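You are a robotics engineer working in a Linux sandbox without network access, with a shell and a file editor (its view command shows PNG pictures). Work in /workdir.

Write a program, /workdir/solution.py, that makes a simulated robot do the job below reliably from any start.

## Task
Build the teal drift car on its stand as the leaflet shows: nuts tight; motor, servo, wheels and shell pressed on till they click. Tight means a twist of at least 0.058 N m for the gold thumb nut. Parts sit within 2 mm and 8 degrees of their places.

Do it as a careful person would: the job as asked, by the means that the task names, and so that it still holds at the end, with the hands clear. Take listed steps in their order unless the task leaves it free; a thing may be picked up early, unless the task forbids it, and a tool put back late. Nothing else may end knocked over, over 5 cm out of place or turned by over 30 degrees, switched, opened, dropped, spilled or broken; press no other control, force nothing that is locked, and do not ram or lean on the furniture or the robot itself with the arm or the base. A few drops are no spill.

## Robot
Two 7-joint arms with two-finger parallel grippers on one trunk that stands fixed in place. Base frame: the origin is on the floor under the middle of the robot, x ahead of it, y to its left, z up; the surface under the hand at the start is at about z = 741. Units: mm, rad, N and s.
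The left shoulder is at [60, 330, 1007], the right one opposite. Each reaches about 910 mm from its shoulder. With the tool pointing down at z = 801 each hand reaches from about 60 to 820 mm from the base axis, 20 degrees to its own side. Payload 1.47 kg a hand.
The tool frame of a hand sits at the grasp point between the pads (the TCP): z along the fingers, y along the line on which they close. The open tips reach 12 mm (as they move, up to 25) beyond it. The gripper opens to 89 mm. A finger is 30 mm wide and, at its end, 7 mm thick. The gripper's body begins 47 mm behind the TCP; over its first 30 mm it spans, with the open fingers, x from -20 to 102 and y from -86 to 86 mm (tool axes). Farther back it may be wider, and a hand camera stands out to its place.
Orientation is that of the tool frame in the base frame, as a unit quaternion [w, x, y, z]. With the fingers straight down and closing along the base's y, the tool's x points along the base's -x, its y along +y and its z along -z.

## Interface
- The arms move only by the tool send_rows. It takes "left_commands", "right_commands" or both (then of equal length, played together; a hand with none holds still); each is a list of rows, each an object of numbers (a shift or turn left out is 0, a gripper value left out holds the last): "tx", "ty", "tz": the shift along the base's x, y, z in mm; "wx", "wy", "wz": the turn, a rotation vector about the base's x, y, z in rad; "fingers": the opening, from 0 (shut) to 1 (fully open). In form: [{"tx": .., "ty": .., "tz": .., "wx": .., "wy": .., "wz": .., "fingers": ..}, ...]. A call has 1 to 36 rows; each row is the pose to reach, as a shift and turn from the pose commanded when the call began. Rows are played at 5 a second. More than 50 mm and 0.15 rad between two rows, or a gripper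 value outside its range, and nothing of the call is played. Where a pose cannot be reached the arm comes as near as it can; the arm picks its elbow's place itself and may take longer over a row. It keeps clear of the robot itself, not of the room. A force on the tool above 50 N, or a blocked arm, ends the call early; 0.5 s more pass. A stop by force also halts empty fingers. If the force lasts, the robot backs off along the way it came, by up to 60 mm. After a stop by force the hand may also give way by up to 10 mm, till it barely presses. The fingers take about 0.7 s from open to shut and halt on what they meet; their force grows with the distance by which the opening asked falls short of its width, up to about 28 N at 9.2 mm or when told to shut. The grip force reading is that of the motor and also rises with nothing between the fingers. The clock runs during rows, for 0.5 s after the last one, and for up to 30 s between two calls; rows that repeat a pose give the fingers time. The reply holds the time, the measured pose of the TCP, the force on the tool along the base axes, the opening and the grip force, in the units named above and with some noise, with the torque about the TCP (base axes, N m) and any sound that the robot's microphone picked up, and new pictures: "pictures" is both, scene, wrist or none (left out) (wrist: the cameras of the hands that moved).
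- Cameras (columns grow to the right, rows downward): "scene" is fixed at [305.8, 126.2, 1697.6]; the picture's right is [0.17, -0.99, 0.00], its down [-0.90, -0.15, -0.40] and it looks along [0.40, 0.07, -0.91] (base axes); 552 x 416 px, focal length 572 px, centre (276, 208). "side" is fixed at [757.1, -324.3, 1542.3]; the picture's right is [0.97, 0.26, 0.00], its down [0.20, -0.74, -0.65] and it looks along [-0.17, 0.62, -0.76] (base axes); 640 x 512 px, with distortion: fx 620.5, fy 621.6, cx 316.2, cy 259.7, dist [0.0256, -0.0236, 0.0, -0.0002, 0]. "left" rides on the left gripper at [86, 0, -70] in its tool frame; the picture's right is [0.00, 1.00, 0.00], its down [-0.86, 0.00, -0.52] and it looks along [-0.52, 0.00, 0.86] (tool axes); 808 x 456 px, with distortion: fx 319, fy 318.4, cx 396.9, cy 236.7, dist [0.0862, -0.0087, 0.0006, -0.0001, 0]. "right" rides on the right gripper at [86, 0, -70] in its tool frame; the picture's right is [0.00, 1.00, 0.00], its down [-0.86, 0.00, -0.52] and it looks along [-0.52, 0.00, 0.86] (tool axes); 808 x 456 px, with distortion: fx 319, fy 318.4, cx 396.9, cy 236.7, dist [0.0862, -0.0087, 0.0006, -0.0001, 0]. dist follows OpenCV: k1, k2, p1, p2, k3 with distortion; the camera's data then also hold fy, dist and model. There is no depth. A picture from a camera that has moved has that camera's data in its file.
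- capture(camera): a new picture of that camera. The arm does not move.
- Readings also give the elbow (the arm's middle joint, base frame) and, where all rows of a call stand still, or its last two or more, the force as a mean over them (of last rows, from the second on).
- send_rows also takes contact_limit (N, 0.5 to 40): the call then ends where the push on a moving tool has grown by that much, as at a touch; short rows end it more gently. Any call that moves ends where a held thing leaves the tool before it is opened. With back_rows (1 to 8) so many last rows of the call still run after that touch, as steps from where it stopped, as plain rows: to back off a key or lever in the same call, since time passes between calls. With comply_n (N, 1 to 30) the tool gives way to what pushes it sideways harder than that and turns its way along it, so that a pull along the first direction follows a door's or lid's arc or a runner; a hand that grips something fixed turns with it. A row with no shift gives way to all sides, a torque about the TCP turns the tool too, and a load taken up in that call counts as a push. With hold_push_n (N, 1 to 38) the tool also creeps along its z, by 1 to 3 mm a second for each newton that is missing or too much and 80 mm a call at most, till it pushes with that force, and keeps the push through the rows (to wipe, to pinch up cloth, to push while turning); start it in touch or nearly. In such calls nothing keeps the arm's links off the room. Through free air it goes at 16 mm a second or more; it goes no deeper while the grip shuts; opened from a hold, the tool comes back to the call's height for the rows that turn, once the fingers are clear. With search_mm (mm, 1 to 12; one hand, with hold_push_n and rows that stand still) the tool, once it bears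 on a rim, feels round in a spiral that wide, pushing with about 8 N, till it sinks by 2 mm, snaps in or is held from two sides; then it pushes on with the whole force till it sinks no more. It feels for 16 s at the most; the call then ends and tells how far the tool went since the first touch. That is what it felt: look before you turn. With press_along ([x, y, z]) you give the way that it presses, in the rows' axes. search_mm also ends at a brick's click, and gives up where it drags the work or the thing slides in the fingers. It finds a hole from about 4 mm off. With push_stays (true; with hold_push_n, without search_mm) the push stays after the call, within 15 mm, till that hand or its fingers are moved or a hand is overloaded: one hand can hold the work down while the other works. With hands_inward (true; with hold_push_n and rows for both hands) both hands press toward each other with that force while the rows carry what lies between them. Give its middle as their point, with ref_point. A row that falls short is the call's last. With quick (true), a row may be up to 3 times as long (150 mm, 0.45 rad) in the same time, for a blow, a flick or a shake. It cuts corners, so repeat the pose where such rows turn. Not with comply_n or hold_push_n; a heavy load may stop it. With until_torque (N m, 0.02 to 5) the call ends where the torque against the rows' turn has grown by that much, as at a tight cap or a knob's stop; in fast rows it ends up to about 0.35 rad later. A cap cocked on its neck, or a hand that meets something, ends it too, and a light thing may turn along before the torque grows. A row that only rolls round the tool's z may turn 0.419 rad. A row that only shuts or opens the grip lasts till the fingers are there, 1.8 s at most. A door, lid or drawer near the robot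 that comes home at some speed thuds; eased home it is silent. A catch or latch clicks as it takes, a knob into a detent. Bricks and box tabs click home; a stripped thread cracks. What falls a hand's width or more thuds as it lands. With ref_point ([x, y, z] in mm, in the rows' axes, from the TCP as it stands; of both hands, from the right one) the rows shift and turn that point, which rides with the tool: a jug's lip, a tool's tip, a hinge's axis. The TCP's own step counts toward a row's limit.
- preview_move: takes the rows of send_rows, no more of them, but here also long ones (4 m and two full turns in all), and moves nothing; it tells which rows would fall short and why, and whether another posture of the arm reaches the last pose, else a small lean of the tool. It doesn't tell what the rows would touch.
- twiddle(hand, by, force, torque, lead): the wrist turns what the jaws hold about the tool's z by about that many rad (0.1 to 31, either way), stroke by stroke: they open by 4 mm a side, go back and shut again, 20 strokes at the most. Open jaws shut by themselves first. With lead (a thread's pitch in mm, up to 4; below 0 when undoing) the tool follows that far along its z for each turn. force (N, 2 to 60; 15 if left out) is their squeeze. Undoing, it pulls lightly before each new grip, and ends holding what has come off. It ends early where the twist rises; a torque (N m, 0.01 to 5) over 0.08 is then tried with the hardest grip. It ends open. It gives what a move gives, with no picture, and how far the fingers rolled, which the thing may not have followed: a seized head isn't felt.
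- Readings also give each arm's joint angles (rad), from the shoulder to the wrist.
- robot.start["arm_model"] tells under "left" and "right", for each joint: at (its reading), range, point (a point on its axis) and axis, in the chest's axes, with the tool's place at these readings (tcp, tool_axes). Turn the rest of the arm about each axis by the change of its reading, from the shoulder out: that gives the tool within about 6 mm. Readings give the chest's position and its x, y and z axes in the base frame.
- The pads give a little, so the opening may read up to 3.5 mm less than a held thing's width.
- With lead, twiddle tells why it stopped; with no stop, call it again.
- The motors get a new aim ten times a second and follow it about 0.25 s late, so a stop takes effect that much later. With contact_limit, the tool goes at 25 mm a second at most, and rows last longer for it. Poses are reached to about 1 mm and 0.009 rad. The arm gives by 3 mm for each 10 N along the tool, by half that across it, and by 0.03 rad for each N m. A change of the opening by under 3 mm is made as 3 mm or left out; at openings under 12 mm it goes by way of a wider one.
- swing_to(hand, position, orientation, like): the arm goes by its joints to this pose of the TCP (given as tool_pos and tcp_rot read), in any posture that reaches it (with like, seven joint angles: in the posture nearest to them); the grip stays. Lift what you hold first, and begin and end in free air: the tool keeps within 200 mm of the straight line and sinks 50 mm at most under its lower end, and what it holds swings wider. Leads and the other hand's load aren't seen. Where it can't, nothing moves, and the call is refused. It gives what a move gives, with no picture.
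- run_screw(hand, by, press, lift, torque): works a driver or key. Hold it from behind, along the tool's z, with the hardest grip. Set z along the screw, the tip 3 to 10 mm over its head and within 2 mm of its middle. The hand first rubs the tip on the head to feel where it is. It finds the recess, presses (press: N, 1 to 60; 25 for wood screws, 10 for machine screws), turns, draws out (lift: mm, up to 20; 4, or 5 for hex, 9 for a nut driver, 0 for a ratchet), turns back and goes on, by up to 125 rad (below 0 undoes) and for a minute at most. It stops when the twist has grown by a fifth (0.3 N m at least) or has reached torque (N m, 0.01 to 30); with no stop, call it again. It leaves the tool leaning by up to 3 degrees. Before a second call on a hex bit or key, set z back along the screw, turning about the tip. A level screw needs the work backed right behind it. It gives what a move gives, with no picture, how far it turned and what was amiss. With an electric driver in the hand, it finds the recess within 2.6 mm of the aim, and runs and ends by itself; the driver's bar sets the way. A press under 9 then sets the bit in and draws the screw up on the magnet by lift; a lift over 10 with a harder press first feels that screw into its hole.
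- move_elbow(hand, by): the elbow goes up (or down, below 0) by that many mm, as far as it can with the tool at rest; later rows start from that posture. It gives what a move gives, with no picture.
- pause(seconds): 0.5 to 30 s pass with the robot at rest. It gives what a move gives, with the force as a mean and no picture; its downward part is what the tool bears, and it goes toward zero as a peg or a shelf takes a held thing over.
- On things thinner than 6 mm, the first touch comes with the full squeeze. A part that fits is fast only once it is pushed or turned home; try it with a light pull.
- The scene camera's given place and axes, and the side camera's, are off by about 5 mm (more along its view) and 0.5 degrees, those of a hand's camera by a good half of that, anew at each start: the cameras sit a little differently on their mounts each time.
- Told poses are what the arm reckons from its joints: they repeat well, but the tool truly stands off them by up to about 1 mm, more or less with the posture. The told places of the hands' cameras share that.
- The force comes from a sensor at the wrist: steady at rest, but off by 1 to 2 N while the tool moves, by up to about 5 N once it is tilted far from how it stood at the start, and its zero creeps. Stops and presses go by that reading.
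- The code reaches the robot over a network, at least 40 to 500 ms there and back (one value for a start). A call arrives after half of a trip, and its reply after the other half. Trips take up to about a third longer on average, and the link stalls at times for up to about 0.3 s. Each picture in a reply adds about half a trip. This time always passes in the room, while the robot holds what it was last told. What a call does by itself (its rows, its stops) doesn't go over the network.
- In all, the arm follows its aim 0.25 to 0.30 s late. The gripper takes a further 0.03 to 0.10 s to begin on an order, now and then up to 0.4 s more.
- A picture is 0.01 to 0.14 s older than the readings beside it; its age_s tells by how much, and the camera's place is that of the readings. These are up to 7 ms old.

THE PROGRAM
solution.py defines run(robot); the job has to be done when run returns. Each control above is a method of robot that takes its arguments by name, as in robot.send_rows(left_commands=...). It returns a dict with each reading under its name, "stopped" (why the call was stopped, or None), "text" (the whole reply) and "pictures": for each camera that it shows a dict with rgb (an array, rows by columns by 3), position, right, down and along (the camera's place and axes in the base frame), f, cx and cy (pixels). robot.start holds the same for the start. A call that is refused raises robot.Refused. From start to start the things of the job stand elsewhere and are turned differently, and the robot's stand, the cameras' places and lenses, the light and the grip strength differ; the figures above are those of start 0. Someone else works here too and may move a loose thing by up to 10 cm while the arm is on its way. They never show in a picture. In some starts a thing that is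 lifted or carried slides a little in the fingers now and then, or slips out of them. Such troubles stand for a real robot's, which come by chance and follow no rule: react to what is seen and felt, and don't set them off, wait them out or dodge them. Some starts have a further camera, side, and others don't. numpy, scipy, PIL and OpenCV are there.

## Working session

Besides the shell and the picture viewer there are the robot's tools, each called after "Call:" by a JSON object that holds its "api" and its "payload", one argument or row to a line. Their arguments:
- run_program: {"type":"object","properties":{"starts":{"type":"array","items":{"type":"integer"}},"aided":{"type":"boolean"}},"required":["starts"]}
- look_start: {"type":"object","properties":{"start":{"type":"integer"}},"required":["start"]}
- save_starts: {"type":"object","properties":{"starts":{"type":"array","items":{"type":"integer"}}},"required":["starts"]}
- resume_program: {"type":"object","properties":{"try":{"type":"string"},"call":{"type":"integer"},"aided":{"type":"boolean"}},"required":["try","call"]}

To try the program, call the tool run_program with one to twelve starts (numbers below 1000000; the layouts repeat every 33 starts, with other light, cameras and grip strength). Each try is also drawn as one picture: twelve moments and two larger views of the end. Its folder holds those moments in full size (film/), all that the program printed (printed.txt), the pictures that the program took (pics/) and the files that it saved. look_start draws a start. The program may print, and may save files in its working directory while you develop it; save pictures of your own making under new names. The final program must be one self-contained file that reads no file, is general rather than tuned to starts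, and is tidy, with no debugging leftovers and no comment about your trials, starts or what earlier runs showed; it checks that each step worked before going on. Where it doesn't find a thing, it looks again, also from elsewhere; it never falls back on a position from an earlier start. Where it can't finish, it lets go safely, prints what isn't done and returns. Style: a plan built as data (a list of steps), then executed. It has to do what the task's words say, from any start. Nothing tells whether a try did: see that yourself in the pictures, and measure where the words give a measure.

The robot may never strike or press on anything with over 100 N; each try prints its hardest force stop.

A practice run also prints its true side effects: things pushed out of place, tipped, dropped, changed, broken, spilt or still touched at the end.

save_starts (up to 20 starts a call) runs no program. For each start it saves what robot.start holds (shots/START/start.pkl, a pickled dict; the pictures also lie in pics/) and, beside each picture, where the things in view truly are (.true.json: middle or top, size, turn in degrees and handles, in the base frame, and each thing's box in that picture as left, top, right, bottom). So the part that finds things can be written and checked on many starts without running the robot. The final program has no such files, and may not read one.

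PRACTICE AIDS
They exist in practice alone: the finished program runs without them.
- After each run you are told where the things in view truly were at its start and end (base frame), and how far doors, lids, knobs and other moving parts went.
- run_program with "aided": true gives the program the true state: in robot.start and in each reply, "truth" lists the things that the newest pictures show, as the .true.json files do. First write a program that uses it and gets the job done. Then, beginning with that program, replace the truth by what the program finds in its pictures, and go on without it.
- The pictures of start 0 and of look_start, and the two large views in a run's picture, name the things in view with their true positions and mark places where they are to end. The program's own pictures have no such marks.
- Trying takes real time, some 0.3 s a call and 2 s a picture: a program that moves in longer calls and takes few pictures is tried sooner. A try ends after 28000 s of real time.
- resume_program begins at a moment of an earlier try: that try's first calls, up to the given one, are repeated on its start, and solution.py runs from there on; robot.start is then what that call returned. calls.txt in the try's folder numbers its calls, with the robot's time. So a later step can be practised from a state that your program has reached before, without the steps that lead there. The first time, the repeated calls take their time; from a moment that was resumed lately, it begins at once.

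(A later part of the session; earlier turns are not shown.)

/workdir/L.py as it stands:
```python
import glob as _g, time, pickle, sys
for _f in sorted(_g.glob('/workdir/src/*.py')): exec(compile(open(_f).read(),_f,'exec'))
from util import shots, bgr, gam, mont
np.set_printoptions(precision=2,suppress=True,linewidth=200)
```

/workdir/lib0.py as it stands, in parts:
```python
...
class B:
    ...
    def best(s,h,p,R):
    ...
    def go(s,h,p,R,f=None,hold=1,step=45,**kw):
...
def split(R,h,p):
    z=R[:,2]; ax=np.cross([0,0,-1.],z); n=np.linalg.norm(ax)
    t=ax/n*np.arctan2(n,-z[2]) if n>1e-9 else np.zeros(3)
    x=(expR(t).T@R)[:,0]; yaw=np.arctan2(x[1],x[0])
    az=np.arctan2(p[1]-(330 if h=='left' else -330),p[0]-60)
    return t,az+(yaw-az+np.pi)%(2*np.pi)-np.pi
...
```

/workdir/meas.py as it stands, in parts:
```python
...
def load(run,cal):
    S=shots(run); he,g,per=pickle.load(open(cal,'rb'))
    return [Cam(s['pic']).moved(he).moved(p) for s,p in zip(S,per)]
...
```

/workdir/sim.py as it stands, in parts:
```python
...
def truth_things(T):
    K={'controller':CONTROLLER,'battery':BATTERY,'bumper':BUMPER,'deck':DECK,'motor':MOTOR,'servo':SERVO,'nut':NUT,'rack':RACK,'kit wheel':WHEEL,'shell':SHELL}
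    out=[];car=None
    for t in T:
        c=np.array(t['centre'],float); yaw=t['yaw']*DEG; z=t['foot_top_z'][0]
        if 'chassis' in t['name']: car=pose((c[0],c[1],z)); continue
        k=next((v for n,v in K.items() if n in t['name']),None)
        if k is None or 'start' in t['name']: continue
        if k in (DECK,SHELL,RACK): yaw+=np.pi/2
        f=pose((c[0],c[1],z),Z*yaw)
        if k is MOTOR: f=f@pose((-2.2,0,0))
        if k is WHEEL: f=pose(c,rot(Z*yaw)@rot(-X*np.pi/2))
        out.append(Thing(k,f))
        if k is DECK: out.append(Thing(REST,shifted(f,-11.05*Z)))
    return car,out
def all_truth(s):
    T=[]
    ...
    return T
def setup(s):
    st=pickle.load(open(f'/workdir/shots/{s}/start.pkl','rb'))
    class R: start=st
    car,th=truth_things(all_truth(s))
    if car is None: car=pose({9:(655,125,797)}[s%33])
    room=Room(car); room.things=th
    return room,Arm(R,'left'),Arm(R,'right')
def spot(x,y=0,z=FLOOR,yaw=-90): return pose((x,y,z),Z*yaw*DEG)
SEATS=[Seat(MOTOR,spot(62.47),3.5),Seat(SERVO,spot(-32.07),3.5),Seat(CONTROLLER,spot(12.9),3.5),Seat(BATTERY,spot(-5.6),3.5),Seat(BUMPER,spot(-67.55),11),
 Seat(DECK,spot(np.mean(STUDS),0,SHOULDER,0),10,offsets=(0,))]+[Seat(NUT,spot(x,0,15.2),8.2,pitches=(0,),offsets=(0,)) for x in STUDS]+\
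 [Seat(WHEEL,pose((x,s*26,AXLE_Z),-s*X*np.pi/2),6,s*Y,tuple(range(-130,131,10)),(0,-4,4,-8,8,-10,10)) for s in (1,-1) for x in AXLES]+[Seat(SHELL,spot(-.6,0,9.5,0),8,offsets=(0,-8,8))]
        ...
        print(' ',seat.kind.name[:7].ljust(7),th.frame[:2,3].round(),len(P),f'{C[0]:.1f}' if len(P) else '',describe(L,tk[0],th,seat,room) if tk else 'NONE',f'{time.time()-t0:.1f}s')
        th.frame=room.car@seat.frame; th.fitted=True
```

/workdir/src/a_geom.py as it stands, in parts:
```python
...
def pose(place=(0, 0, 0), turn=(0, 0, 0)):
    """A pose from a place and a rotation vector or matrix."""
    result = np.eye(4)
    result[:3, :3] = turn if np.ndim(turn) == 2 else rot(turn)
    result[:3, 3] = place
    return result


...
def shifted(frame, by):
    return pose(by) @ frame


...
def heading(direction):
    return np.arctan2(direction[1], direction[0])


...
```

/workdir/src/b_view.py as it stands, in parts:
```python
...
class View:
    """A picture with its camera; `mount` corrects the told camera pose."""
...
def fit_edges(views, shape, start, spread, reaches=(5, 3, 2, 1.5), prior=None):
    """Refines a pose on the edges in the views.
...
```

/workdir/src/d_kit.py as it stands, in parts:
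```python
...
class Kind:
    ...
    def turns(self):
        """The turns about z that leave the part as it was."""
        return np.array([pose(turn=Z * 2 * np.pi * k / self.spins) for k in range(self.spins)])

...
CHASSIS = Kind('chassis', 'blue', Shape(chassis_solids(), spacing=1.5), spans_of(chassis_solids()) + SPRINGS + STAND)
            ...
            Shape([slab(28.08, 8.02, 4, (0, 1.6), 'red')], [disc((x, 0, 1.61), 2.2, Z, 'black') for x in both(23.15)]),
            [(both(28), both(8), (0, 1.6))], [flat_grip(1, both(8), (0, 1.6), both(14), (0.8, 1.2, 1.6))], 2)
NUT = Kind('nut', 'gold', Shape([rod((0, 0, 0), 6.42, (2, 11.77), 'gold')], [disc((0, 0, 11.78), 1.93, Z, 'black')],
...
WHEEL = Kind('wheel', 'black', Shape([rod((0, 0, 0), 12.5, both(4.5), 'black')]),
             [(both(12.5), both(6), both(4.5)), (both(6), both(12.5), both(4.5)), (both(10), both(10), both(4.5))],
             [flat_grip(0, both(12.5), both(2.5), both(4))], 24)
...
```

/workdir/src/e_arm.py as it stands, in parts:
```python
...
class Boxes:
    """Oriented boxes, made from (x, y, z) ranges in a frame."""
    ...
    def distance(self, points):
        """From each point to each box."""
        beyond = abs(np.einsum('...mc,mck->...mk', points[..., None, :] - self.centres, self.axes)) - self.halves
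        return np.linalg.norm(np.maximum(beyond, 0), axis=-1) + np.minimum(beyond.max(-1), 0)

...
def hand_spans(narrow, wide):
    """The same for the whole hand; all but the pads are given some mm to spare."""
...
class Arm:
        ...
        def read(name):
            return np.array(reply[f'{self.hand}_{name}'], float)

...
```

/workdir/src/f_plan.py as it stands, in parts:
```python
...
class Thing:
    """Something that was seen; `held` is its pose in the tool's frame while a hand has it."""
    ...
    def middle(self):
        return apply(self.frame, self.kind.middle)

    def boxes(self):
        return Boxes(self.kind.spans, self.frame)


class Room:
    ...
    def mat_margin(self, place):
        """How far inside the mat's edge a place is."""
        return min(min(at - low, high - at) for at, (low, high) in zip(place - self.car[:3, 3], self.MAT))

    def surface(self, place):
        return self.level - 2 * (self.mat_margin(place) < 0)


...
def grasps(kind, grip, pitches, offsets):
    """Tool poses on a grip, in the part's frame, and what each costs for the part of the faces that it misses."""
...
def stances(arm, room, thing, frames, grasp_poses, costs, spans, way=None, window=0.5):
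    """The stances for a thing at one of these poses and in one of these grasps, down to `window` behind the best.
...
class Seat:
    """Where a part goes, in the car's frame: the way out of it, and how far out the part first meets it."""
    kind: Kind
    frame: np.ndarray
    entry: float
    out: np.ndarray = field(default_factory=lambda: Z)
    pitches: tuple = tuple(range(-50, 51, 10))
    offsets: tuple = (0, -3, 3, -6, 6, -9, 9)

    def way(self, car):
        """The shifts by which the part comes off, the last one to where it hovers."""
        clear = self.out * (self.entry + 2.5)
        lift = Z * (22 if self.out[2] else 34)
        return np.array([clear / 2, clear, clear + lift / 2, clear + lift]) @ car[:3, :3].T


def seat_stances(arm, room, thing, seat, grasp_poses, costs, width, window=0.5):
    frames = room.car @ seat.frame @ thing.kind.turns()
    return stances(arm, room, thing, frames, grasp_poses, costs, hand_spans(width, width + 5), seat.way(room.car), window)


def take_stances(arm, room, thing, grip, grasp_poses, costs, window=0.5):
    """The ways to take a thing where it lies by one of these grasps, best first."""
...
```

```bash
cd /workdir; python3 - <<'E'
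s=open('sim.py').read()
s=s.replace("if k is None or 'start' in t['name']: continue","if k is None or k is RACK or 'start' in t['name'] or 'rest' in t['name']: continue")
s=s.replace("    return car,out\n","""    for sg in (1,-1):
        w=[t for t in out if t.kind is WHEEL and t.frame[1,2]*sg>0]
        if len(w)==2: out.append(Thing(RACK,pose((w[0].frame[:3,3]+w[1].frame[:3,3])/2-16*Z,Z*heading(w[0].frame[:3,0]))))
    return car,out
""")
s=s.replace("    if car is None: car=pose({9:(655,125,797)}[s%33])\n","    if car is None: car=pose((*CARS[s%33],797))\n")
s=s.replace("def setup(s):","CARS={9:(655,125),17:(655,125),18:(705,125),21:(705,125),22:(705,125),24:(705,125),27:(705,125),31:(705,125)}\ndef setup(s):")
open('sim.py','w').write(s)
E
cat > t.py <<'E'
exec(open('/workdir/sim.py').read().split("if __name__")[0])
ims=[]
for s in CARS:
    st=pickle.load(open(f'shots/{s}/start.pkl','rb')); v=View(st['pictures']['left']); best=[]
    for x in (655.5,705.5):
        for y in (125,175,225):
            f,q=fit_edges([v],CHASSIS.shape,pose((x,y,797)),(3,3,.5,.1,.1,.5)); best.append((round(q,2),x,y))
    print(s,sorted(best)[::-1][:3])
E
python3 t.py
```

```text
9 [(0.77, 655.5, 125), (0.39, 705.5, 125), (0.34, 655.5, 175)]
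17 [(0.77, 655.5, 125), (0.42, 705.5, 125), (0.34, 655.5, 175)]
18 [(0.69, 655.5, 175), (0.41, 705.5, 175), (0.24, 705.5, 225)]
21 [(0.54, 655.5, 125), (0.32, 705.5, 125), (0.29, 705.5, 175)]
22 [(0.71, 655.5, 125), (0.38, 705.5, 125), (0.28, 655.5, 175)]
24 [(0.72, 655.5, 125), (0.37, 705.5, 125), (0.29, 655.5, 175)]
27 [(0.7, 655.5, 125), (0.38, 705.5, 125), (0.24, 705.5, 175)]
31 [(0.61, 655.5, 175), (0.32, 705.5, 175), (0.28, 655.5, 125)]
```

```bash
cd /workdir; sed -i 's/^CARS=.*/CARS={9:(655,125),17:(655,125),18:(655,175),21:(655,125),22:(655,125),24:(655,125),27:(655,125),31:(655,175)}/' sim.py
python3 - <<'E'
s=open('src/f_plan.py').read()
s=s.replace('''    """Where a part goes, in the car's frame: the way out of it, and how far out the part first meets it."""''','''    """Where a part goes, in the car's frame: the way out of it, how far out the part first meets it,
    the grasps to consider, and how far short of it the fingers may let go."""''')
s=s.replace("    offsets: tuple = (0, -3, 3, -6, 6, -9, 9)\n","    offsets: tuple = (0, -3, 3, -6, 6, -9, 9)\n    short: float = 0\n")
s=s.replace("    frames = room.car @ seat.frame @ thing.kind.turns()\n","    frames = room.car @ shifted(seat.frame, seat.out * seat.short) @ thing.kind.turns()\n")
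s+='''

def free_spots(room, thing):
    """Places in front of the stand with much room round them, best first."""
    spots = np.array([(x, y, 0) for x in range(430, 660, 15) for y in range(-190, 190, 15)], float)
    spots += [0, room.car[1, 3], room.level + 25]
    size = np.linalg.norm(np.ptp(thing.kind.shape.corners, axis=0)[:2]) / 2
    others = sum([other.boxes() for other in room.things if other is not thing], Boxes(CHASSIS.spans, room.car))
    gaps = others.distance(spots).min(1) - size
    margins = np.array([room.mat_margin(spot) for spot in spots])
    costs = (np.maximum(70 - gaps, 0) / 12 + 0.5 * (margins < 0) + 3 * (abs(margins) < size + 6)
             + np.linalg.norm(spots[:, :2] - thing.middle[:2], axis=1) / 400)
    chosen = []
    for k in np.argsort(costs):
        if gaps[k] > 15 and all(np.linalg.norm(spots[k] - spot) > 60 for spot, _ in chosen):
            chosen.append((spots[k], costs[k]))
    return [(np.array([*spot[:2], room.surface(spot)]), cost) for spot, cost in chosen[:6]]


def laid(kind, rest, place, yaw):
    """The pose of a thing that lies in that way with its middle over the place."""
    turn = rot(Z * yaw) @ rest
    return pose(place - (turn @ kind.middle) * [1, 1, 0] - Z * (kind.shape.corners @ turn[2]).min(), turn)


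def relocations(arms, room, thing, rest):
    """Pairs of stances to take a thing where it lies and to lay it on a free spot in that way, best first."""
    spots, pairs = free_spots(room, thing), []
    frames = np.array([laid(thing.kind, rest, place, yaw * DEG) for place, _ in spots for yaw in range(0, 360, 45)])
    for arm, grip in itertools.product(arms, thing.kind.grips):
        poses, costs = grasps(thing.kind, grip, range(-180, 180, 10), (0, -5, 5, -10, 10))
        penalty = (not arm.calibrated) + 0.3 * (arm is not arms[0])
        takes = take_stances(arm, room, thing, grip, poses, costs + penalty, 1.5)
        for take in takes[:40:4]:
            if pairs and take.cost > min(pair[0] for pair in pairs):
                break
            for (_, cost), there in zip(spots, np.split(frames, len(spots))):
                lays = stances(arm, room, thing, there, take.grasp[None], np.array([cost]),
                               hand_spans(grip.width, take.opening))
                turned = [0.25 * gap(take.frame, lay.frame)[1] for lay in lays]
                pairs += [(take.cost + lay.cost + turn, take, lay) for lay, turn in zip(lays, turned)]
    return [pair[1:] for pair in sorted(pairs, key=lambda pair: pair[0])]
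'''
open('src/f_plan.py','w').write(s)
s=open('src/d_kit.py').read().replace("(0.8, 1.2, 1.6)","(0.9, 1.3, 1.7)"); open('src/d_kit.py','w').write(s)
s=open('sim.py').read()
s=s.replace("SHOULDER,0),10,offsets=(0,))","SHOULDER,0),10,offsets=(0,),short=1.2)")
s=s.replace("        th.frame=room.car@seat.frame","""        if not tk or tk[0].cost>C[0]+2.5:
            t0=time.time(); L.calibrated=True; pr=relocations([L,Rr],room,th,np.eye(3)) if th.kind is not WHEEL else []
            if pr:
                a,b=pr[0]; print('       relocate',a.arm.hand,'grip',a.grip.axis,f'cost {a.cost:.1f} tilt {np.degrees(np.arccos(-a.path[0][2,2])):.0f} q3 {a.joints[2]:.1f} to',b.frame[:3,3].round(),f'{b.cost:.1f} {time.time()-t0:.1f}s')
            else: print('       NO RELOCATION',f'{time.time()-t0:.1f}s')
        th.frame=room.car@seat.frame""")
open('sim.py','w').write(s)
E
(python3 sim.py $(seq 0 16) > v/p1.txt 2>&1 &  python3 sim.py $(seq 17 32) > v/p2.txt 2>&1; wait) ; cat v/p1.txt v/p2.txt | grep -B1 -E "reloc|RELOC|start|Error" | grep -v "^--" | cut -c1-120 | awk '/start/{print;next} /reloc|RELOC|Error/{print prev " >>" $0} {prev=substr($0,1,36)}' | sed 's/  */ /g'
```

```text
Still running in the background as job /tmp/bash_jobs.1000/a1f57d2441e0 (pid 2329).
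```

```bash
cd /workdir; cat v/p1.txt v/p2.txt | grep -B1 -E "reloc|RELOC|start|Error" | grep -v "^--" | cut -c1-120 | awk '/start/{print;next} /reloc|RELOC|Error/{print prev " >>" $0} {prev=substr($0,1,36)}' | sed 's/  */ /g'
```

```text
start 0 [656. 175. 797.]
 speed c [696. 243.] 59 1.8 NONE 0. >> relocate left grip 1 cost 1.2 tilt 0 q3 0.0 to [445. 210. 740.] 1.3 6.1s
 battery [754. 169.] 47 1.9 NONE 0. >> relocate left grip 1 cost 3.4 tilt 0 q3 0.0 to [430. 195. 740.] 1.3 5.2s
 bumper [814. 257.] 442 0.1 cost 3 >> relocate left grip 0 cost 2.3 tilt 20 q3 0.0 to [640. 360. 742.] 3.1 5.9s
 shell [566. 89.] 184 0.0 cost 6 >> relocate left grip 1 cost 4.4 tilt 50 q3 0.0 to [460. 60. 740.] 6.1 1.7s
start 1 [655. 125. 797.]
 bumper [585. 174.] 442 0.1 cost 4 >> relocate left grip 1 cost 2.6 tilt 10 q3 0.0 to [550. 235. 742.] 0.8 6.1s
 top dec [768. 29.] 5 0.4 NONE 0.1 >> NO RELOCATION 1.7s
 nut [800. 168.] 6 0.6 NONE 0.6 >> relocate left grip 0 cost 1.6 tilt 10 q3 0.0 to [520. 55. 742.] 1.1 30.7s
start 2 [655. 175. 797.]
 bumper [765. 465.] 442 0.1 cost 2 >> relocate left grip 0 cost 2.3 tilt 10 q3 -0.4 to [520. 255. 742.] 1.8 4.3s
 shell [779. 237.] 186 0.0 NONE 0 >> NO RELOCATION 1.8s
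start 3 [655. 125. 797.]
 top dec [763. 13.] 5 0.4 NONE 0.1 >> NO RELOCATION 1.0s
 nut [761. 159.] 6 0.6 NONE 0.4 >> relocate left grip 0 cost 1.3 tilt 0 q3 0.0 to [520. 175. 742.] 1.1 25.5s
 nut [793. 112.] 6 0.6 NONE 0.5 >> relocate left grip 0 cost 1.9 tilt 10 q3 0.0 to [520. 175. 742.] 1.3 29.0s
start 4 [655. 125. 797.]
 servo [649. 169.] 32 2.1 NONE 0. >> relocate left grip 0 cost 3.3 tilt 0 q3 0.0 to [445. 175. 740.] 1.0 7.8s
 bumper [566. 147.] 442 0.1 NONE 2 >> relocate left grip 1 cost 2.6 tilt 0 q3 0.0 to [460. 145. 740.] 0.9 7.0s
 top dec [759. -2.] 5 0.4 NONE 0.1 >> NO RELOCATION 1.2s
start 5 [706. 175. 797.]
 motor [754. 230.] 60 1.2 NONE 0. >> relocate left grip 1 cost 1.1 tilt 0 q3 0.0 to [627. -13. 742.] 1.0 5.6s
 bumper [796. 214.] 432 0.1 NONE 2 >> relocate left grip 1 cost 4.0 tilt 20 q3 0.0 to [625. -15. 742.] 2.2 6.2s
 top dec [797. 61.] 5 0.4 NONE 0.1 >> NO RELOCATION 1.2s
 nut [896. 296.] 6 0.6 NONE 0.3 >> relocate left grip 0 cost 3.4 tilt 40 q3 0.0 to [655. 360. 742.] 2.3 22.2s
 shell [799. -64.] 158 0.0 cost 3 >> relocate left grip 1 cost 2.6 tilt 30 q3 0.0 to [430. -15. 740.] 2.5 3.8s
start 6 [655. 125. 797.]
 battery [672. 47.] 47 1.9 NONE 0. >> relocate left grip 1 cost 1.6 tilt 0 q3 0.0 to [460. 145. 740.] 1.4 5.4s
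 top dec [717. -13.] 5 0.4 NONE 0.1 >> NO RELOCATION 1.1s
 nut [805. 231.] 6 0.6 NONE 0.6 >> relocate left grip 0 cost 1.5 tilt 10 q3 0.0 to [520. 190. 742.] 1.4 29.8s
 shell [ 785. -140.] 172 0.0 NONE >> NO RELOCATION 1.6s
start 7 [655. 125. 797.]
 bumper [570. 402.] 442 0.1 cost 3 >> relocate left grip 1 cost 2.6 tilt 10 q3 -0.4 to [520. 265. 742.] 1.0 5.3s
 top dec [744. 43.] 5 0.4 NONE 0.1 >> NO RELOCATION 1.1s
start 8 [656. 125. 797.]
 bumper [617. 64.] 442 0.1 NONE 1 >> relocate left grip 1 cost 1.5 tilt 0 q3 0.0 to [550. 10. 742.] 0.3 4.2s
 nut [743. 128.] 6 0.6 NONE 0.4 >> relocate left grip 0 cost 2.5 tilt 0 q3 0.0 to [580. 10. 742.] 0.5 30.3s
 shell [ 624. -196.] 170 0.0 cost >> relocate left grip 1 cost 3.4 tilt 20 q3 0.0 to [475. -65. 740.] 4.6 1.5s
start 9 [655. 125. 797.]
 top dec [761. -12.] 5 0.4 NONE 0.1 >> NO RELOCATION 1.1s
 nut [772. 61.] 6 0.6 NONE 0.5 >> relocate left grip 0 cost 1.6 tilt 10 q3 0.0 to [535. -65. 742.] 1.0 22.9s
start 10 [655. 125. 797.]
 bumper [781. -41.] 442 0.1 NONE 2 >> relocate right grip 1 cost 4.5 tilt 20 q3 0.0 to [520. 310. 742.] 2.0 5.3s
 top dec [718. 2.] 5 0.4 NONE 0.1 >> NO RELOCATION 1.0s
 nut [787. -96.] 6 0.6 NONE 0.5 >> relocate right grip 0 cost 3.0 tilt 20 q3 0.0 to [520. 295. 742.] 1.8 30.0s
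 nut [767. 169.] 6 0.6 NONE 0.4 >> relocate left grip 0 cost 1.5 tilt 0 q3 0.0 to [655. 280. 742.] 1.0 29.1s
start 18 [655. 175. 797.]
 servo [644. 252.] 32 2.1 NONE 0. >> relocate left grip 1 cost 1.6 tilt 0 q3 0.0 to [460. 285. 740.] 1.0 6.4s
 bumper [720. -40.] 442 0.1 cost 4 >> relocate left grip 1 cost 2.5 tilt 10 q3 0.0 to [520. 255. 742.] 1.3 5.2s
 top dec [766. 162.] 5 0.4 NONE 0.1 >> NO RELOCATION 1.1s
start 19 [655. 125. 797.]
 servo [735. 142.] 32 2.1 NONE 0. >> relocate left grip 1 cost 3.1 tilt 0 q3 0.0 to [520. 190. 742.] 0.6 5.7s
 speed c [791. 112.] 57 1.8 NONE 0. >> relocate left grip 1 cost 2.5 tilt 20 q3 0.0 to [520. 190. 742.] 1.4 5.1s
 top dec [728. -15.] 5 0.4 NONE 0.1 >> NO RELOCATION 1.0s
 nut [ 685. -194.] 6 0.6 NONE 0 >> relocate right grip 0 cost 1.9 tilt 0 q3 0.0 to [520. 55. 742.] 1.0 14.8s
start 20 [656. 125. 797.]
 servo [787. 311.] 32 2.1 NONE 0. >> relocate left grip 1 cost 2.2 tilt 10 q3 0.0 to [445. 40. 740.] 2.4 6.8s
 top dec [694. -38.] 5 0.4 NONE 0.1 >> NO RELOCATION 1.2s
 nut [725. 154.] 6 0.6 NONE 0.3 >> relocate left grip 0 cost 3.0 tilt 0 q3 0.0 to [580. 235. 742.] 0.7 29.1s
start 21 [655. 125. 797.]
 battery [589. 413.] 47 1.9 cost 7. >> relocate left grip 1 cost 3.3 tilt 0 q3 -1.2 to [460. 310. 740.] 1.3 5.8s
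 bumper [809. 178.] 438 0.1 NONE 1 >> relocate left grip 1 cost 2.9 tilt 10 q3 0.0 to [550. 310. 742.] 2.7 4.7s
 top dec [770. 25.] 5 0.4 NONE 0.1 >> NO RELOCATION 1.5s
 nut [655. -80.] 6 0.6 NONE 0.6 >> relocate left grip 0 cost 1.1 tilt 0 q3 0.0 to [550. 310. 742.] 1.8 18.8s
start 22 [655. 125. 797.]
 bumper [735. 64.] 442 0.1 NONE 1 >> relocate left grip 1 cost 2.2 tilt 10 q3 0.0 to [550. 265. 742.] 1.5 6.0s
 top dec [761. -26.] 5 0.4 NONE 0.1 >> NO RELOCATION 1.0s
start 23 [655. 125. 797.]
 motor [734. 196.] 90 0.9 NONE 0. >> relocate left grip 1 cost 1.4 tilt 0 q3 0.0 to [458. 128. 740.] 1.5 6.0s
 servo [787. 94.] 32 2.1 NONE 0. >> relocate left grip 1 cost 3.0 tilt 20 q3 0.0 to [460. 100. 740.] 2.2 6.8s
 bumper [733. 100.] 442 0.1 cost 3 >> relocate left grip 0 cost 3.6 tilt 0 q3 0.0 to [520. 310. 742.] 1.2 5.5s
 top dec [737. -39.] 5 0.4 NONE 0.1 >> NO RELOCATION 1.1s
 nut [753. -89.] 6 0.6 NONE 0.7 >> relocate right grip 0 cost 2.5 tilt 10 q3 0.0 to [520. 100. 742.] 1.9 24.8s
start 24 [655. 125. 797.]
 battery [592. 155.] 47 1.9 NONE 0. >> NO RELOCATION 5.1s
 top dec [770. 96.] 5 0.4 NONE 0.1 >> NO RELOCATION 1.2s
start 25 [706. 225. 797.]
 battery [763. 296.] 47 1.9 NONE 0. >> relocate left grip 1 cost 1.6 tilt 0 q3 0.0 to [505. 290. 740.] 1.5 5.6s
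 top dec [827. 169.] 5 0.4 NONE 0.1 >> NO RELOCATION 1.0s
 shell [780. -46.] 168 0.0 NONE 0 >> NO RELOCATION 1.5s
start 26 [656. 125. 797.]
 motor [722. -67.] 90 0.9 NONE 0. >> relocate left grip 0 cost 0.9 tilt 20 q3 0.0 to [518. -52. 742.] 1.1 5.8s
 bumper [536. 422.] 442 0.1 cost 2 >> relocate left grip 0 cost 2.7 tilt 0 q3 -1.2 to [535. 310. 742.] 0.7 3.8s
 top dec [793. 25.] 5 0.4 NONE 0.1 >> NO RELOCATION 1.2s
 nut [790. -98.] 6 0.6 NONE 0.5 >> relocate right grip 0 cost 3.0 tilt 20 q3 0.0 to [535. -35. 742.] 1.3 23.0s
start 27 [655. 125. 797.]
```

```bash
cd /workdir && ls && ls src && wc -l src/*.py && cat src/a_geom.py
```

```text
L.py
armfit.py
build.sh
cal5.pkl
cal8r.pkl
cam0.py
dim_ch.py
dim_parts.py
dim_shell.py
dims.py
exp.py
gridcal.py
lib0.py
meas.py
mont.py
orth.py
pics
runs
shots
sim.py
solution.py
src
start0
t.py
t2.py
util.py
v
a_geom.py
b_view.py
c_calib.py
d_kit.py
e_arm.py
f_plan.py
  197 src/a_geom.py
  141 src/b_view.py
   60 src/c_calib.py
  138 src/d_kit.py
  223 src/e_arm.py
  270 src/f_plan.py
 1029 total
"""Builds the teal drift car on its stand, in the order of the leaflet.

Lengths are mm and angles rad; poses are 4x4 matrices in the base frame unless said otherwise.
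The car's frame has x from the bumper to the motor, z up and its origin under the chassis plate.
"""
import heapq
import itertools
from dataclasses import dataclass, field, replace

import cv2
import numpy as np
from scipy.spatial.transform import Rotation

X, Y, Z = np.eye(3)
DEG = np.pi / 180


class Trouble(Exception):
    """A step did not go as planned."""


# ---------------------------------------------------------------- geometry

def rot(vector):
    return cv2.Rodrigues(np.asarray(vector, float))[0]


def rotvec(matrix):
    return Rotation.from_matrix(matrix[:3, :3]).as_rotvec()


def pose(place=(0, 0, 0), turn=(0, 0, 0)):
    """A pose from a place and a rotation vector or matrix."""
    result = np.eye(4)
    result[:3, :3] = turn if np.ndim(turn) == 2 else rot(turn)
    result[:3, 3] = place
    return result


def inv(frame):
    return pose(-frame[:3, :3].T @ frame[:3, 3], frame[:3, :3].T)


def apply(frame, points):
    return np.asarray(points, float) @ frame[:3, :3].T + frame[:3, 3]


def shifted(frame, by):
    return pose(by) @ frame


def nudged(frame, step):
    """The pose after a small step in its own axes: three mm, then three hundredths of a rad."""
    return frame @ pose(step[:3], np.asarray(step[3:6]) / 100)


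def step_between(first, second):
    relative = inv(first) @ second
    return np.r_[relative[:3, 3], 100 * rotvec(relative)]


def gap(first, second):
    """Distance and angle between two poses."""
    step = step_between(first, second)
    return np.linalg.norm(step[:3]), np.linalg.norm(step[3:]) / 100


def unit(vectors):
    return vectors / (np.linalg.norm(vectors, axis=-1, keepdims=True) + 1e-12)


def orthonormal(matrix):
    left, _, right = np.linalg.svd(matrix)
    return left @ right


def heading(direction):
    return np.arctan2(direction[1], direction[0])


# ---------------------------------------------------------------- shapes

@dataclass
class Solid:
    """A convex prism given by its two end faces, corner by corner. A curved one shows no edges between them."""
    ends: np.ndarray
    colour: str
    curved: bool = False

    def at(self, frame):
        return Solid(apply(frame, self.ends), self.colour, self.curved)

    def planes(self):
        """Outward normals and offsets of the side faces, then of the two end faces."""
        first, second = self.ends
        normals = np.vstack([np.cross(np.roll(first, -1, 0) - first, second - first),
                             [np.cross(end - end.mean(0), np.roll(end, -1, 0) - end).sum(0) for end in self.ends]])
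        anchors = np.vstack([first, self.ends[:, 0]])
        normals = unit(normals * np.sign(((anchors - self.ends.mean((0, 1))) * normals).sum(1))[:, None])
        return normals, (normals * anchors).sum(1)


@dataclass
class Patch:
    """A coloured area on a surface, such as a hole or a window: its outline and the way that it faces."""
    outline: np.ndarray
    normal: np.ndarray
    colour: str

    def at(self, frame):
        return Patch(apply(frame, self.outline), frame[:3, :3] @ self.normal, self.colour)


def prism(outline, span, colour, axis=2, curved=False):
    """An outline drawn out along an axis; the outline is in the two axes that follow that one."""
    ends = [np.c_[outline, np.full(len(outline), level)] for level in span]
    return Solid(np.roll(np.array(ends, float), axis + 1, axis=2), colour, curved)


def block(xs, ys, zs, colour):
    return prism([(xs[0], ys[0]), (xs[1], ys[0]), (xs[1], ys[1]), (xs[0], ys[1])], zs, colour)


def circle(centre, radius, axis, sides):
    angles = (np.arange(sides) + 0.5) * 2 * np.pi / sides
    return np.roll(centre, -axis - 1)[:2] + radius * np.c_[np.cos(angles), np.sin(angles)]


def rod(centre, radius, span, colour, axis=2):
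    """A cylinder along an axis; the centre's own coordinate on that axis is not used."""
    return prism(circle(centre, radius, axis, 24 if radius > 3.5 else 12), span, colour, axis, True)


def disc(centre, radius, normal, colour):
    """A round patch that faces along one of the axes."""
    axis = int(np.argmax(abs(normal)))
    return Patch(prism(circle(centre, radius, axis, 16), [centre[axis]], colour, axis).ends[0], normal, colour)


def slab(half_x, half_y, radius, zs, colour):
    """A plate with rounded corners."""
    angles = np.linspace(0, np.pi / 2, 5)
    arcs = [np.array([sx * (half_x - radius), sy * (half_y - radius)])
            + radius * np.c_[np.cos(angles + k * np.pi / 2), np.sin(angles + k * np.pi / 2)]
            for k, (sx, sy) in enumerate(((1, 1), (-1, 1), (-1, -1), (1, -1)))]
    return prism(np.vstack(arcs), zs, colour, 2, True)


def both(half):
    return -half, half


class Shape:
    """Solids and patches with points sampled along their edges. `blurred` solids have no edges to go by."""

    def __init__(self, solids, patches=(), blurred=(), spacing=1.0):
        self.sharp, self.patches, self.blurred = list(solids), list(patches), list(blurred)
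        self.solids = self.sharp + self.blurred
        self.planes = [solid.planes() for solid in self.solids]
        self.corners = np.vstack([solid.ends.reshape(-1, 3) for solid in self.solids])
        edges = []
        for solid, (normals, _) in zip(self.sharp, self.planes):
            first, second = solid.ends
            for k in range(len(first)):
                after = (k + 1) % len(first)
                edges += [(first[k], first[after], normals[k], normals[-2], False),
                          (second[k], second[after], normals[k], normals[-1], False),
                          (first[k], second[k], normals[k], normals[k - 1], solid.curved)]
        for patch in self.patches:
            edges += [(start, stop, patch.normal, 0 * X, False)
                      for start, stop in zip(patch.outline, np.roll(patch.outline, -1, 0))]
        starts, stops, left, right, soft = (np.array(column) for column in zip(*edges))
        counts = np.maximum(1, np.round(np.linalg.norm(stops - starts, axis=1) / spacing)).astype(int)
        edge = np.repeat(np.arange(len(edges)), counts)
        share = np.concatenate([(np.arange(count) + 0.5) / count for count in counts])
        self.points = starts[edge] + share[:, None] * (stops - starts)[edge]
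        self.tangents, self.soft = unit(stops - starts)[edge], soft[edge]
        self.normals = np.stack([left, right], 1)[edge]

    def hides(self, points, eye):
        """Which of the points lie behind or inside a solid, seen from the eye."""
        hidden = np.zeros(len(points), bool)
        rays = eye - points
        for normals, offsets in self.planes:
            rate, room = rays @ normals.T, offsets - 0.05 - points @ normals.T
            reach = room / np.where(abs(rate) < 1e-9, 1e-9, rate)
            enter = np.where(rate < 0, reach, 0).max(1)
            hidden |= np.maximum(enter, 0) < np.where(rate >= 0, reach, 1).min(1)
        return hidden

    def seen_edges(self, eye):
        """The edge samples that show from the eye, and which of them are on an outline."""
        facing = np.einsum('nkc,nc->nk', self.normals, unit(eye - self.points)) > 0.03
        outline = facing[:, 0] ^ facing[:, 1]
        index = np.flatnonzero(outline | (facing[:, 0] & ~self.soft))
        index = index[~self.hides(self.points[index], eye)]
        return index, outline[index]
```

```bash
cd /workdir && cat src/b_view.py src/c_calib.py
```

```text
# ---------------------------------------------------------------- pictures

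class View:
    """A picture with its camera; `mount` corrects the told camera pose."""

    def __init__(self, picture, mount=np.eye(4)):
        axes = np.array([picture['right'], picture['down'], picture['along']], float).T
        self.told = pose(picture['position'], orthonormal(axes))
        self.frame = self.told @ mount
        self.rgb = np.asarray(picture['rgb'])[:, :, :3]
        self.focal = np.array([picture['f'], picture.get('fy') or picture['f']], float)
        self.centre = np.array([picture['cx'], picture['cy']], float)
        self.dist = np.zeros(5) if picture.get('dist') is None else np.array(picture['dist'], float)
        self.size = np.array(self.rgb.shape[1::-1])
        self.screens = []
        self.cache = {}

    @property
    def eye(self):
        return self.frame[:3, 3]

    def project(self, points, frame=None):
        frame = self.frame if frame is None else frame
        local = (np.asarray(points, float) - frame[:3, 3]) @ frame[:3, :3]
        flat = np.clip(local[..., :2] / np.maximum(local[..., 2:], 1e-3), -1.8, 1.8)
        x, y = flat[..., 0], flat[..., 1]
        k1, k2, p1, p2, k3 = self.dist
        r2 = x * x + y * y
        gain = 1 + r2 * (k1 + r2 * (k2 + r2 * k3))
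        bent = np.stack([x * gain + 2 * p1 * x * y + p2 * (r2 + 2 * x * x),
                         y * gain + p1 * (r2 + 2 * y * y) + 2 * p2 * x * y], -1)
        return bent * self.focal + self.centre

    def on_level(self, pixels, z):
        """Where the rays through these pixels meet a level plane."""
        lens = np.array([[self.focal[0], 0, self.centre[0]], [0, self.focal[1], self.centre[1]], [0, 0, 1]])
        flat = cv2.undistortPointsIter(np.asarray(pixels, float).reshape(-1, 1, 2), lens, self.dist,
                                       None, None, (3, 30, 1e-8)).reshape(-1, 2)
        rays = np.c_[flat, np.ones(len(flat))] @ self.frame[:3, :3].T
        return self.eye + rays * ((z - self.eye[2]) / np.minimum(rays[:, 2], -1e-3))[:, None]

    def scale(self, points):
        """Pixels for each mm at these points."""
        return self.focal[0] / np.maximum((points - self.eye) @ self.frame[:3, 2], 1)

    def shows(self, points, border=4):
        """Which of the points are in the picture and not behind one of its screens."""
        points = np.atleast_2d(points)
        pixels = self.project(points)
        shown = ((pixels > border) & (pixels < self.size - 1 - border)).all(-1)
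        for shape, frame in self.screens:
            index = np.flatnonzero(shown)
            back = inv(frame)
            shown[index] = ~shape.hides(apply(back, points[index]), apply(back, self.eye))
        return shown

    def smooth(self):
        if 'smooth' not in self.cache:
            self.cache['smooth'] = cv2.GaussianBlur(self.rgb.astype(np.float32), (0, 0), 0.6)
        return self.cache['smooth']


def profiles(image, pixels, normals, offsets, along=(-1.5, 0, 1.5)):
    """The image sampled across an edge at each pixel, averaged along the edge."""
    tangents = normals[:, ::-1] * [1, -1]
    total = 0
    for side in along:
        at = (pixels + side * tangents)[:, None] + offsets[..., None] * normals[:, None]
        at = at.astype(np.float32)
        total = total + cv2.remap(image, at[..., 0], at[..., 1], cv2.INTER_CUBIC, borderMode=cv2.BORDER_REPLICATE)
    return total / len(along)


def image_normals(view, points, tangents):
    pixels = view.project(points)
    run = view.project(points + 0.1 * tangents) - pixels
    return pixels, unit(run)[:, ::-1] * [-1, 1], np.linalg.norm(run, axis=1) * 10 / view.scale(points)


def find_edges(view, points, tangents, reach):
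    """Looks up to `reach` px across each edge sample: the pixels found, their normals and their weights."""
    pixels, normals, length = image_normals(view, points, tangents)
    offsets = np.arange(-np.ceil(reach) - 1.5, np.ceil(reach) + 1.6, 0.5)
    colours = profiles(view.smooth(), pixels, normals, offsets[None])
    change = np.linalg.norm(colours[:, 2:] - colours[:, :-2], axis=2)
    level = cv2.blur(colours.max(2), (5, 1))[:, 1:-1]
    offsets = offsets[1:-1]
    middle = change[:, 1:-1]
    strength = middle / np.sqrt(level[:, 1:-1] + 15)
    peaks = (middle >= change[:, :-2]) & (middle > change[:, 2:])
    liking = np.sqrt(strength) * peaks * np.exp(-0.5 * (offsets[1:-1] / (0.7 * reach)) ** 2)
    best, rows = liking.argmax(1), np.arange(len(points))
    before, peak, after = (change[rows, best + k] for k in range(3))
    found = offsets[best + 1] + 0.25 * (before - after) / np.minimum(before - 2 * peak + after, -1e-6)
    weights = np.clip(strength[rows, best] - 0.25, 0, 1) * peaks[rows, best] * (abs(found) <= reach)
    return pixels + np.clip(found, -reach, reach)[:, None] * normals, normals, weights * (length > 0.25)


def jacobian(residuals, size):
    here = residuals(np.zeros(size))
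    return here, np.array([(residuals(1e-3 * e) - here) * 1e3 for e in np.eye(size)]).T


def fit_edges(views, shape, start, spread, reaches=(5, 3, 2, 1.5), prior=None):
    """Refines a pose on the edges in the views.

    `spread` says how far the pose may be from `prior`, in the units of `nudged`; a row of it for each
    freedom that has its own direction. Returns the pose and the share of the outline that was found.
    """
    frame, prior = start, start if prior is None else prior
    freedoms = np.diag(spread) if np.ndim(spread) == 1 else np.asarray(spread)
    stiffness = np.linalg.inv(freedoms.T @ freedoms + 1e-8 * np.eye(6))
    samples = []
    for view in views:
        index, outline = shape.seen_edges(apply(inv(frame), view.eye))
        shown = view.shows(apply(frame, shape.points[index]))
        if shown.sum() > 8:
            samples.append((view, shape.points[index[shown]], shape.tangents[index[shown]], outline[shown]))
    if not samples:
        return start, 0.0
    outline = np.concatenate([s[3] for s in samples])
    for reach in reaches:
        found = [find_edges(view, apply(frame, points), tangents @ frame[:3, :3].T, reach)
                 for view, points, tangents, _ in samples]
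        weights = np.concatenate([f[2] for f in found])

        def residuals(step):
            moved = nudged(frame, step)
            return np.concatenate([((view.project(apply(moved, points)) - pixels) * normals).sum(1)
                                   for (view, points, _, _), (pixels, normals, _) in zip(samples, found)])

        errors, slopes = jacobian(residuals, 6)
        off, step = step_between(prior, frame), np.zeros(6)
        for tolerance in np.geomspace(reach, max(0.25 * reach, 0.4), 6):
            trust = weights * np.where(outline, 1, 0.3) / (1 + ((errors + slopes @ step) / tolerance) ** 2) ** 2
            weighted = slopes.T * trust / 0.8 ** 2
            step = -np.linalg.solve(weighted @ slopes + stiffness, weighted @ errors + stiffness @ off)
        frame, errors = nudged(frame, step), errors + slopes @ step
    return frame, float(np.mean(((weights > 0.1) & (abs(errors) < 0.9))[outline]))



# ---------------------------------------------------------------- the hand cameras' mounts

def grid_rays(view, level):
    """For base x and y, the rays (camera axes) to points on the mat's grid lines that cross that axis."""
    mat = cv2.medianBlur(view.rgb, 9).astype(np.float32)
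    grey = mat.mean(2)
    even = ((grey > 0.6 * np.percentile(grey, 80)) & (np.ptp(mat, axis=2) < 0.3 * grey)
            & (cv2.morphologyEx(grey, cv2.MORPH_GRADIENT, np.ones((7, 7))) < 0.12 * grey))
    ridge = even * (grey - cv2.GaussianBlur(view.rgb.astype(np.float32).mean(2), (0, 0), 0.7)) / (grey + 1)
    across, along = np.meshgrid(np.arange(-280, 280, 0.5), np.arange(-280, 280, 1.0))
    rays = []
    for offsets in ((across, along), (along, across)):
        points = np.stack([*offsets, 0 * along], -1) + [view.eye[0], view.eye[1], level]
        pixels = view.project(points).astype(np.float32)
        bands = cv2.remap(ridge, pixels[..., 0], pixels[..., 1], cv2.INTER_LINEAR).reshape(-1, 14, 1120)
        least = bands.reshape(-1, 2, 7, 1120).mean(2).min(1)
        bands, middles = bands.mean(1), points.reshape(-1, 14, 1120, 3).mean(1)
        row, column = np.nonzero(((bands == cv2.dilate(bands, np.ones((1, 21)))) & (least > 0.012))[:, 1:-1])
        before, peak, after = (bands[row, column + k] for k in range(3))
        share = 0.5 * (before - after) / np.minimum(before - 2 * peak + after, -1e-9)
        found = middles[row, column + 1] + share[:, None] * (middles[0, 1] - middles[0, 0])
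        rays.append(unit(apply(inv(view.frame), found)))
    return rays


def calibrate(views, level):
    """Finds how a hand camera sits off its told pose, from views of the mat's grid at about that level.

    Returns the correction, the mat's level and how many of the points found lie on the grid.
    """
    rays = [grid_rays(view, level) for view in views]
    middle = np.mean([view.eye for view in views], axis=0)

    def on_mat(values):
        frames = [nudged(view.told, values[:6]) for view in views]
        lines = []
        for axis in range(2):
            ways = np.vstack([found[axis] @ frame[:3, :3].T for found, frame in zip(rays, frames)])
            eyes = np.repeat([frame[:3, 3] for frame in frames], [len(found[axis]) for found in rays], axis=0)
            points = eyes + ways * ((level + values[6] - eyes[:, 2]) / ways[:, 2])[:, None] - middle
            lines.append(points @ rot(Z * values[7] / 100)[:, axis])
        return lines

    def residuals(values):
        return np.concatenate([(places - first + spacing / 2) % spacing - spacing / 2 for places, first, spacing
                               in zip(on_mat(values), values[8:10], values[10:12])])

    values, spacings = np.zeros(12), np.arange(44, 58, 0.1)
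    for axis, places in enumerate(on_mat(values)):
        waves = np.exp(2j * np.pi * places / spacings[:, None]).sum(1)
        best = abs(waves).argmax()
        values[[8 + axis, 10 + axis]] = spacings[best] * np.angle(waves[best]) / (2 * np.pi), spacings[best]
    stiffness = np.diag(np.r_[np.full(3, 1 / 3 ** 2), np.full(3, 1 / 0.6 ** 2), 1 / 1.5 ** 2, 1, np.full(4, 1e-6)])
    for tolerance in np.geomspace(6, 0.3, 12):
        errors, slopes = jacobian(lambda step: residuals(values + step), 12)
        weighted = slopes.T * (abs(slopes) < 1e3).all(1) / (1 + (errors / tolerance) ** 2) ** 2 / tolerance ** 2
        values -= np.linalg.solve(weighted @ slopes + stiffness, weighted @ errors + stiffness @ values)
    return nudged(np.eye(4), values[:6]), level + values[6], int((abs(residuals(values)) < 0.4).sum())
```

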